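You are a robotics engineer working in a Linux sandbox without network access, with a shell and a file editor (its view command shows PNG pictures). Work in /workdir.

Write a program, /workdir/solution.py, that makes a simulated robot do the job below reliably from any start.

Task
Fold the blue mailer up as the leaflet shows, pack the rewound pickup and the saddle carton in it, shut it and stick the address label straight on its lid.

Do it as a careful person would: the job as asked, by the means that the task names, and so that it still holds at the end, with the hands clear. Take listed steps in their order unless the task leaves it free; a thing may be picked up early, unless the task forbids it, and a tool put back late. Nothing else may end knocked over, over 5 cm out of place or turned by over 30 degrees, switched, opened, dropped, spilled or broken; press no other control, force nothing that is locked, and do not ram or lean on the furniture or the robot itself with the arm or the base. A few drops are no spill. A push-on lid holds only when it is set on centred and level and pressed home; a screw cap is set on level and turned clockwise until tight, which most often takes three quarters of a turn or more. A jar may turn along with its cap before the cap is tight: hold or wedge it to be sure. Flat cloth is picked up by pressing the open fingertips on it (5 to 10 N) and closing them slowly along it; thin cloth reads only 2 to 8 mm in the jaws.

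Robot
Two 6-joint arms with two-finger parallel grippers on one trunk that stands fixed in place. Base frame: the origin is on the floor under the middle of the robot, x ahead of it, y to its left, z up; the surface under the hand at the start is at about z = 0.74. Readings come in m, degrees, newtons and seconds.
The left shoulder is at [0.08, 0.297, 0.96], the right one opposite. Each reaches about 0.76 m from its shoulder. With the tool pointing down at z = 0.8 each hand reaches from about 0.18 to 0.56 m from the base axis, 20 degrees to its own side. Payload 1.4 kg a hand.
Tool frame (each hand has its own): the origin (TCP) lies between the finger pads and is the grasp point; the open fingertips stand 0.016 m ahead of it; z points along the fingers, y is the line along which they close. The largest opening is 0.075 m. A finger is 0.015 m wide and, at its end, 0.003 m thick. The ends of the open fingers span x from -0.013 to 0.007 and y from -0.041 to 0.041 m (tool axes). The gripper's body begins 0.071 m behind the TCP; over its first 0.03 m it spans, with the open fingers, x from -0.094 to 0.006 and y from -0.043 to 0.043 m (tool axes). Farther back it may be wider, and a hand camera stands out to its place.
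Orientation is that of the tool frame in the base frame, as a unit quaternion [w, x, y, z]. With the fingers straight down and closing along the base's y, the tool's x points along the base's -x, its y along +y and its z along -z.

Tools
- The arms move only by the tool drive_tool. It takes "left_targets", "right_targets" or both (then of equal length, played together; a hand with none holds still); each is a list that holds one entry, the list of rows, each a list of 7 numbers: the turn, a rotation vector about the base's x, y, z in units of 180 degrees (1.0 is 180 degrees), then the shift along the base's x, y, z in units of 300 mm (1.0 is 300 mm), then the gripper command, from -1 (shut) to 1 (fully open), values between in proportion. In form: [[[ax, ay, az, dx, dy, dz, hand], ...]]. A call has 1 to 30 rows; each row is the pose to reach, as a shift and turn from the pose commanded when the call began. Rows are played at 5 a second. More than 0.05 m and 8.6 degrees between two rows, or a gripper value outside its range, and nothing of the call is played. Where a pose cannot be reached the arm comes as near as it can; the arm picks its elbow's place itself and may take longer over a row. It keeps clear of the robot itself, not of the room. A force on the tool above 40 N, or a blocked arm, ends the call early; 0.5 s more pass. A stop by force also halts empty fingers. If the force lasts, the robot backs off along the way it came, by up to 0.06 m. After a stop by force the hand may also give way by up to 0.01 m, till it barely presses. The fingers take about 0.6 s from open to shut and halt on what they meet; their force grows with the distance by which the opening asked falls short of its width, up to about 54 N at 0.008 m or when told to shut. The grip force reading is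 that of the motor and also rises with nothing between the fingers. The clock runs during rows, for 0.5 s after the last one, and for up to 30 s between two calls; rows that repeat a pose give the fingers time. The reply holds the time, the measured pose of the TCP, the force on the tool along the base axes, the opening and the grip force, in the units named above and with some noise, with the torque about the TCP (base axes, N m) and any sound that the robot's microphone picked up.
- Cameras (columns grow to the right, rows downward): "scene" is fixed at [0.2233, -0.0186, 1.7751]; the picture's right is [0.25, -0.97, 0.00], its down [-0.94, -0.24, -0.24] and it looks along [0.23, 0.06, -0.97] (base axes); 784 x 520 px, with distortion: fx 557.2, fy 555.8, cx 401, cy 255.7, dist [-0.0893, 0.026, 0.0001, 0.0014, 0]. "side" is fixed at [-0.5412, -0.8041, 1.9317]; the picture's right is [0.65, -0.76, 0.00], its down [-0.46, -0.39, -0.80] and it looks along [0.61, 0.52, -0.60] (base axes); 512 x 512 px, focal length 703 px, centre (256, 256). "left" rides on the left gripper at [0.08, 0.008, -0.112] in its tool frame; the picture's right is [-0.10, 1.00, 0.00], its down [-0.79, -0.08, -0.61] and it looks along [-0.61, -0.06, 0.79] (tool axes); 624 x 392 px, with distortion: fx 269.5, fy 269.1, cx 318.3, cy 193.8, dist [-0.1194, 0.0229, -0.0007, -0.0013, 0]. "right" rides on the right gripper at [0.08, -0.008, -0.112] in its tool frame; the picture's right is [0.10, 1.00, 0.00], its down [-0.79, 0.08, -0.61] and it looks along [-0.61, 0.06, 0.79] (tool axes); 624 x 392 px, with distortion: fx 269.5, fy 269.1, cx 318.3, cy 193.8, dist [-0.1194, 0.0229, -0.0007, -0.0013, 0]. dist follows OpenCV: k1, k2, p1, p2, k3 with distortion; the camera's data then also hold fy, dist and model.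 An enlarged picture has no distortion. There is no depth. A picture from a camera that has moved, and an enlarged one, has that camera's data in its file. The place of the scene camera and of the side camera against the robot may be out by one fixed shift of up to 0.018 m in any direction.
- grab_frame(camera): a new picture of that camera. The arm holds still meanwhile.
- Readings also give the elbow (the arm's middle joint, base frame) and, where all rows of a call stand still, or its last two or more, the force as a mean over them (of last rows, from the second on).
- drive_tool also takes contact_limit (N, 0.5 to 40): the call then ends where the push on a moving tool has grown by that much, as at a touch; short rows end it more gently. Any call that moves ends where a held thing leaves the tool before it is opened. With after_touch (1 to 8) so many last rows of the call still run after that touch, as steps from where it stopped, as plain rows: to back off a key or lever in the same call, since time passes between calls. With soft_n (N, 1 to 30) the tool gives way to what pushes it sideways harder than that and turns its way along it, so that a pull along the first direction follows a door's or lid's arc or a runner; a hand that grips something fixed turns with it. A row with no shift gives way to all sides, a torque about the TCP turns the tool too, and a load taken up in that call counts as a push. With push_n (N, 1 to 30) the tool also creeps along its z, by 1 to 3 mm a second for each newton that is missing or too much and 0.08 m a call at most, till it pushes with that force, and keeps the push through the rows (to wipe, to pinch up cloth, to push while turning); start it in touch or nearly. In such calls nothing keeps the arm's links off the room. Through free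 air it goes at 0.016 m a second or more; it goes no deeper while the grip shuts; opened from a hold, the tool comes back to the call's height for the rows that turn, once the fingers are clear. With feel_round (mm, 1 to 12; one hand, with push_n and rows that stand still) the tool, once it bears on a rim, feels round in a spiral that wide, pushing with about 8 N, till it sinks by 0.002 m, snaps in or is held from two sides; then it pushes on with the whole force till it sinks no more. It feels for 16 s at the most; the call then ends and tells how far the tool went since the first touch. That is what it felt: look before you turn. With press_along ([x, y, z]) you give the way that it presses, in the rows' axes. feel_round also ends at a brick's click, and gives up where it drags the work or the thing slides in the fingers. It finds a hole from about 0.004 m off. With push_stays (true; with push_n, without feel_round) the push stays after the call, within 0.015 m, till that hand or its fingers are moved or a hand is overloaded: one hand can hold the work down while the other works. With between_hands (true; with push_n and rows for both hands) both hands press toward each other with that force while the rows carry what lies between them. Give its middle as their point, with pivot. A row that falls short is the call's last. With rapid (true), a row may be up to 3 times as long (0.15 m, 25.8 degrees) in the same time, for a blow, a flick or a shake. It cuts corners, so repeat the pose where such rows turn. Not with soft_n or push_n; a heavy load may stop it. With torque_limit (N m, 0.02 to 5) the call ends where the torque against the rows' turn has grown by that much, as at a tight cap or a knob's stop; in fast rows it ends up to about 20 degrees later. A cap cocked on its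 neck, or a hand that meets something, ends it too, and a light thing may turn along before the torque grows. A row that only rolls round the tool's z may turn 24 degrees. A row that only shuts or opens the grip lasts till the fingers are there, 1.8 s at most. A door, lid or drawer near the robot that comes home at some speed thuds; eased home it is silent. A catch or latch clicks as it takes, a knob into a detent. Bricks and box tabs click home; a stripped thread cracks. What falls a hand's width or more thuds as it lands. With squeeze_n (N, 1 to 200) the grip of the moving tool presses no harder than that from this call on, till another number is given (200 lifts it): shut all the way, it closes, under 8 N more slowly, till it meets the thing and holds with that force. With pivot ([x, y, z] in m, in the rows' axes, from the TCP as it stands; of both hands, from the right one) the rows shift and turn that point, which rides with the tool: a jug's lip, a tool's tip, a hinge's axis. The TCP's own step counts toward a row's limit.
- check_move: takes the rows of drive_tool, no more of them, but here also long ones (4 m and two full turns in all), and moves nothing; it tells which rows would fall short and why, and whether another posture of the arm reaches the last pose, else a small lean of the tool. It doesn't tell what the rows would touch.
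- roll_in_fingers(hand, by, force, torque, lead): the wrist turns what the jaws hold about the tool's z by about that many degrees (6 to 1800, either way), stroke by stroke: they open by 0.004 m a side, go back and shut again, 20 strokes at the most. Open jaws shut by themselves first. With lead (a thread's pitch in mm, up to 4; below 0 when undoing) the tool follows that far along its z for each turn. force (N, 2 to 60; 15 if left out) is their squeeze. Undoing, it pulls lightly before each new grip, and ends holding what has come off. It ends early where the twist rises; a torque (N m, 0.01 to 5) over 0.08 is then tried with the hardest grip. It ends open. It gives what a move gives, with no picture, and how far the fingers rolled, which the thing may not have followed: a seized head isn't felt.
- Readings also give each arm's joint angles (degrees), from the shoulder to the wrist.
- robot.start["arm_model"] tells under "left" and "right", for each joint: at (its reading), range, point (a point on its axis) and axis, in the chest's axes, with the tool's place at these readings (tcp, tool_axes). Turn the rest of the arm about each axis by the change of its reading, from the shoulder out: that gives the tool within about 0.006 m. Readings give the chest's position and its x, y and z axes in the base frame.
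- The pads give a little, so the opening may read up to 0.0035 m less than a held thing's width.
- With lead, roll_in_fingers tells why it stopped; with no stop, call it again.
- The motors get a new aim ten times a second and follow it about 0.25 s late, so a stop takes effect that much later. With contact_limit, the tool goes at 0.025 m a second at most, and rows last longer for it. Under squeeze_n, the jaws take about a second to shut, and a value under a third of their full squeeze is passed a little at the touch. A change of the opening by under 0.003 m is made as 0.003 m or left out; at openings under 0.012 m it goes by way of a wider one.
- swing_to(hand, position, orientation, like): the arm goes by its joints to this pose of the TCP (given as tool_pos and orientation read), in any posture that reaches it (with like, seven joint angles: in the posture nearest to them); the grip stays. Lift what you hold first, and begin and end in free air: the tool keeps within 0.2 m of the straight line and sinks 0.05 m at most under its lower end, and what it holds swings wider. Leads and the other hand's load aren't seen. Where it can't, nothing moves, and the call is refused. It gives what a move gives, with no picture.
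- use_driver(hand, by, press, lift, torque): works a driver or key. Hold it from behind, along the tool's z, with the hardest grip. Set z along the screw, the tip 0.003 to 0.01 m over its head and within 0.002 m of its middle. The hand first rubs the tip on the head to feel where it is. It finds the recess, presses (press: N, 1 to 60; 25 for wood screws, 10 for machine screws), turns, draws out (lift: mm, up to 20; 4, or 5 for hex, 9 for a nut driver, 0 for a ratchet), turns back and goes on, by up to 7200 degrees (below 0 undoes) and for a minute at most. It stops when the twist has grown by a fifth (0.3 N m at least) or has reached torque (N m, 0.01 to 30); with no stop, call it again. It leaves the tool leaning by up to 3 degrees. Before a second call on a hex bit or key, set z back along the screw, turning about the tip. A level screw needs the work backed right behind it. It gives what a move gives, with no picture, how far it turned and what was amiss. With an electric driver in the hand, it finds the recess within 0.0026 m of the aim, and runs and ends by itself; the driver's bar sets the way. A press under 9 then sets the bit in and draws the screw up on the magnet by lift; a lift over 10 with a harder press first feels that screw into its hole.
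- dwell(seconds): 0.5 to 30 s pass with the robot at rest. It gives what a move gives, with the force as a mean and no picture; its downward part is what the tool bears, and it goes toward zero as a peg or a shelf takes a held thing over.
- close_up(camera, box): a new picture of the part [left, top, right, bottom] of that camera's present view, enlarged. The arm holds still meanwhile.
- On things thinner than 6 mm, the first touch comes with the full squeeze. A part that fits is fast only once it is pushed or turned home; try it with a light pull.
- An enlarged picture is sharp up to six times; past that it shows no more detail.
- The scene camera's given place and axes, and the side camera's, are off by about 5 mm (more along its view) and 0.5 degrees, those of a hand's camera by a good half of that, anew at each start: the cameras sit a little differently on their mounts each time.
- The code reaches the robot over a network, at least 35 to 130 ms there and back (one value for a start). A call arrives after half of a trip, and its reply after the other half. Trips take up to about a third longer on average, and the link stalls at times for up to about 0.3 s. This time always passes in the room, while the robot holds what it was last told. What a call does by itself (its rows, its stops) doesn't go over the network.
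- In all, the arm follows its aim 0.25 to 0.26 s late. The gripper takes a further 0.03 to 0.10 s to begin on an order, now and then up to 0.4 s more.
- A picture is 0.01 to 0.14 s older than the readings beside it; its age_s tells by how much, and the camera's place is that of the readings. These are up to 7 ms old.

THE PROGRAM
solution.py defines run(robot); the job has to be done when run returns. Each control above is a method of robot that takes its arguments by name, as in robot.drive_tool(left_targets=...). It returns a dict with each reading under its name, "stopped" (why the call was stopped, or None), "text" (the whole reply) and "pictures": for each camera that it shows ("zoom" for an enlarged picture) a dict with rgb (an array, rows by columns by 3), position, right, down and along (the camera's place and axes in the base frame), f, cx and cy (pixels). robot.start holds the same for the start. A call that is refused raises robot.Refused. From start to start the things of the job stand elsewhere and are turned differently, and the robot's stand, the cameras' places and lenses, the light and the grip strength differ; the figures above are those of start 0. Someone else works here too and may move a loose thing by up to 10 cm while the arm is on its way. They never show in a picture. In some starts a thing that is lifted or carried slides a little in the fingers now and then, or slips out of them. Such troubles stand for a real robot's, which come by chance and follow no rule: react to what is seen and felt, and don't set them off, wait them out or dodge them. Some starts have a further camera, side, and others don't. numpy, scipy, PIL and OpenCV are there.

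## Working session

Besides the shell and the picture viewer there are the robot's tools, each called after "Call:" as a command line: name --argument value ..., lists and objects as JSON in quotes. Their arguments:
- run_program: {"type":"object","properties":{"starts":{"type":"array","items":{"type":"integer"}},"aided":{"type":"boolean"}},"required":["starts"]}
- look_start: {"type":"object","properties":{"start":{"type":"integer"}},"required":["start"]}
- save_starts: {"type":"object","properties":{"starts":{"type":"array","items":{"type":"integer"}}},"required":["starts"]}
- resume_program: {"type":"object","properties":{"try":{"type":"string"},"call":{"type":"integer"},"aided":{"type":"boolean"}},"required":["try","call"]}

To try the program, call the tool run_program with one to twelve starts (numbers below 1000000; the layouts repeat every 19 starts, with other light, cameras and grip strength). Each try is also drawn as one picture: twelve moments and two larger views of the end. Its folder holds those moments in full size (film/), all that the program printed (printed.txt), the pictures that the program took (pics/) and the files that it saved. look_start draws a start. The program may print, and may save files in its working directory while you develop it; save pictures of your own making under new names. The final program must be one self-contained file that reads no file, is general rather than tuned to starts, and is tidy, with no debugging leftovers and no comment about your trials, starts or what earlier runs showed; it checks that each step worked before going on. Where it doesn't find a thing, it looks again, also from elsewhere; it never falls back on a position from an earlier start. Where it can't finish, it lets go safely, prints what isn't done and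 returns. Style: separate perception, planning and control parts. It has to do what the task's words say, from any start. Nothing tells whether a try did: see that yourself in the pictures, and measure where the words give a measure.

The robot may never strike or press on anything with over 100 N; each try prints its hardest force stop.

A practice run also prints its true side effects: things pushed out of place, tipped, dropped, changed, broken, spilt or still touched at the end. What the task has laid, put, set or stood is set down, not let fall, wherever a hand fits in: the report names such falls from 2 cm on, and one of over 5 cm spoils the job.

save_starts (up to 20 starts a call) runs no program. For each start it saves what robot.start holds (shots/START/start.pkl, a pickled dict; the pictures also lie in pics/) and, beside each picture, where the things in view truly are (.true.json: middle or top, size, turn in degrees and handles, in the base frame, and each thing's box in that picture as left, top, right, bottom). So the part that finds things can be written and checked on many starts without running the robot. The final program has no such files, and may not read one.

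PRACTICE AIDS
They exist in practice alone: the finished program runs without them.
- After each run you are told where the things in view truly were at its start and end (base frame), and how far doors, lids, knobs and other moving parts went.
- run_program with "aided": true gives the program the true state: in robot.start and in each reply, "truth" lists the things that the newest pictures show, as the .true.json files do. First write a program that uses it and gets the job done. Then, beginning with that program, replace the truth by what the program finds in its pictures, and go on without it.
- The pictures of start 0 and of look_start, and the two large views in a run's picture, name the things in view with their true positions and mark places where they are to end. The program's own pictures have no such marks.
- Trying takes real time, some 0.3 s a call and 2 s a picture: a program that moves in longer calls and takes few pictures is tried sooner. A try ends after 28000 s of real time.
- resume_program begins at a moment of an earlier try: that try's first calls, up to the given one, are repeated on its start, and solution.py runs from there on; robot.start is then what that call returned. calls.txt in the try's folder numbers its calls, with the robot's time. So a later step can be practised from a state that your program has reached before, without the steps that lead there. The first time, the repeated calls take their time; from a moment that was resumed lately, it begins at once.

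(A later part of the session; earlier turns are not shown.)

View /tmp/ends.png

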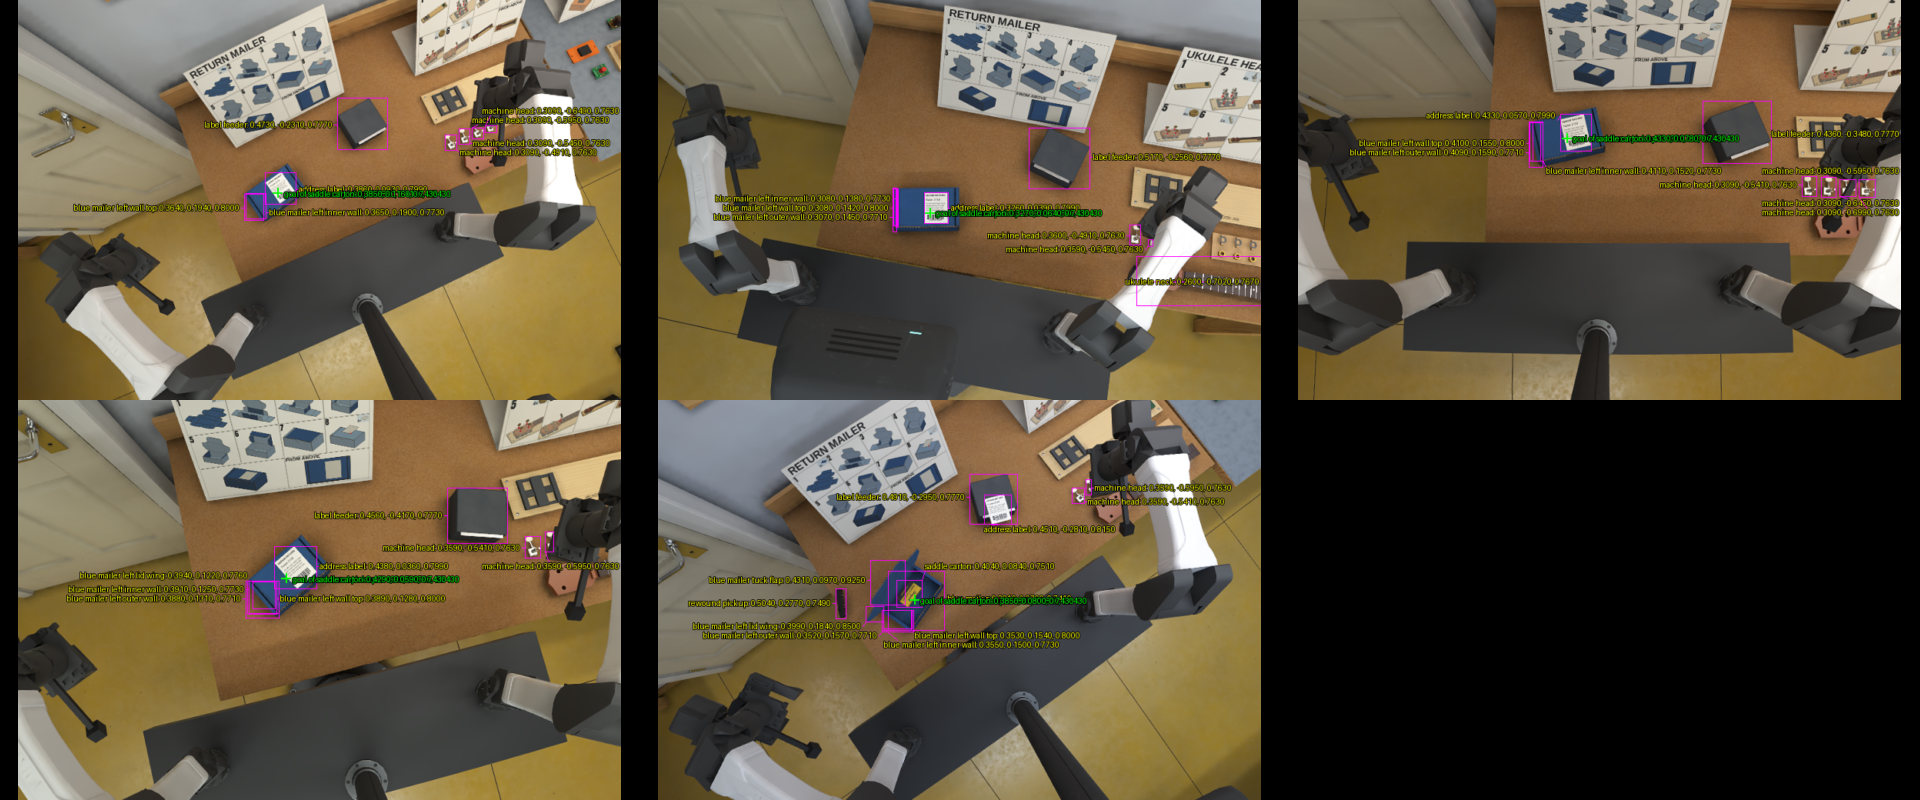

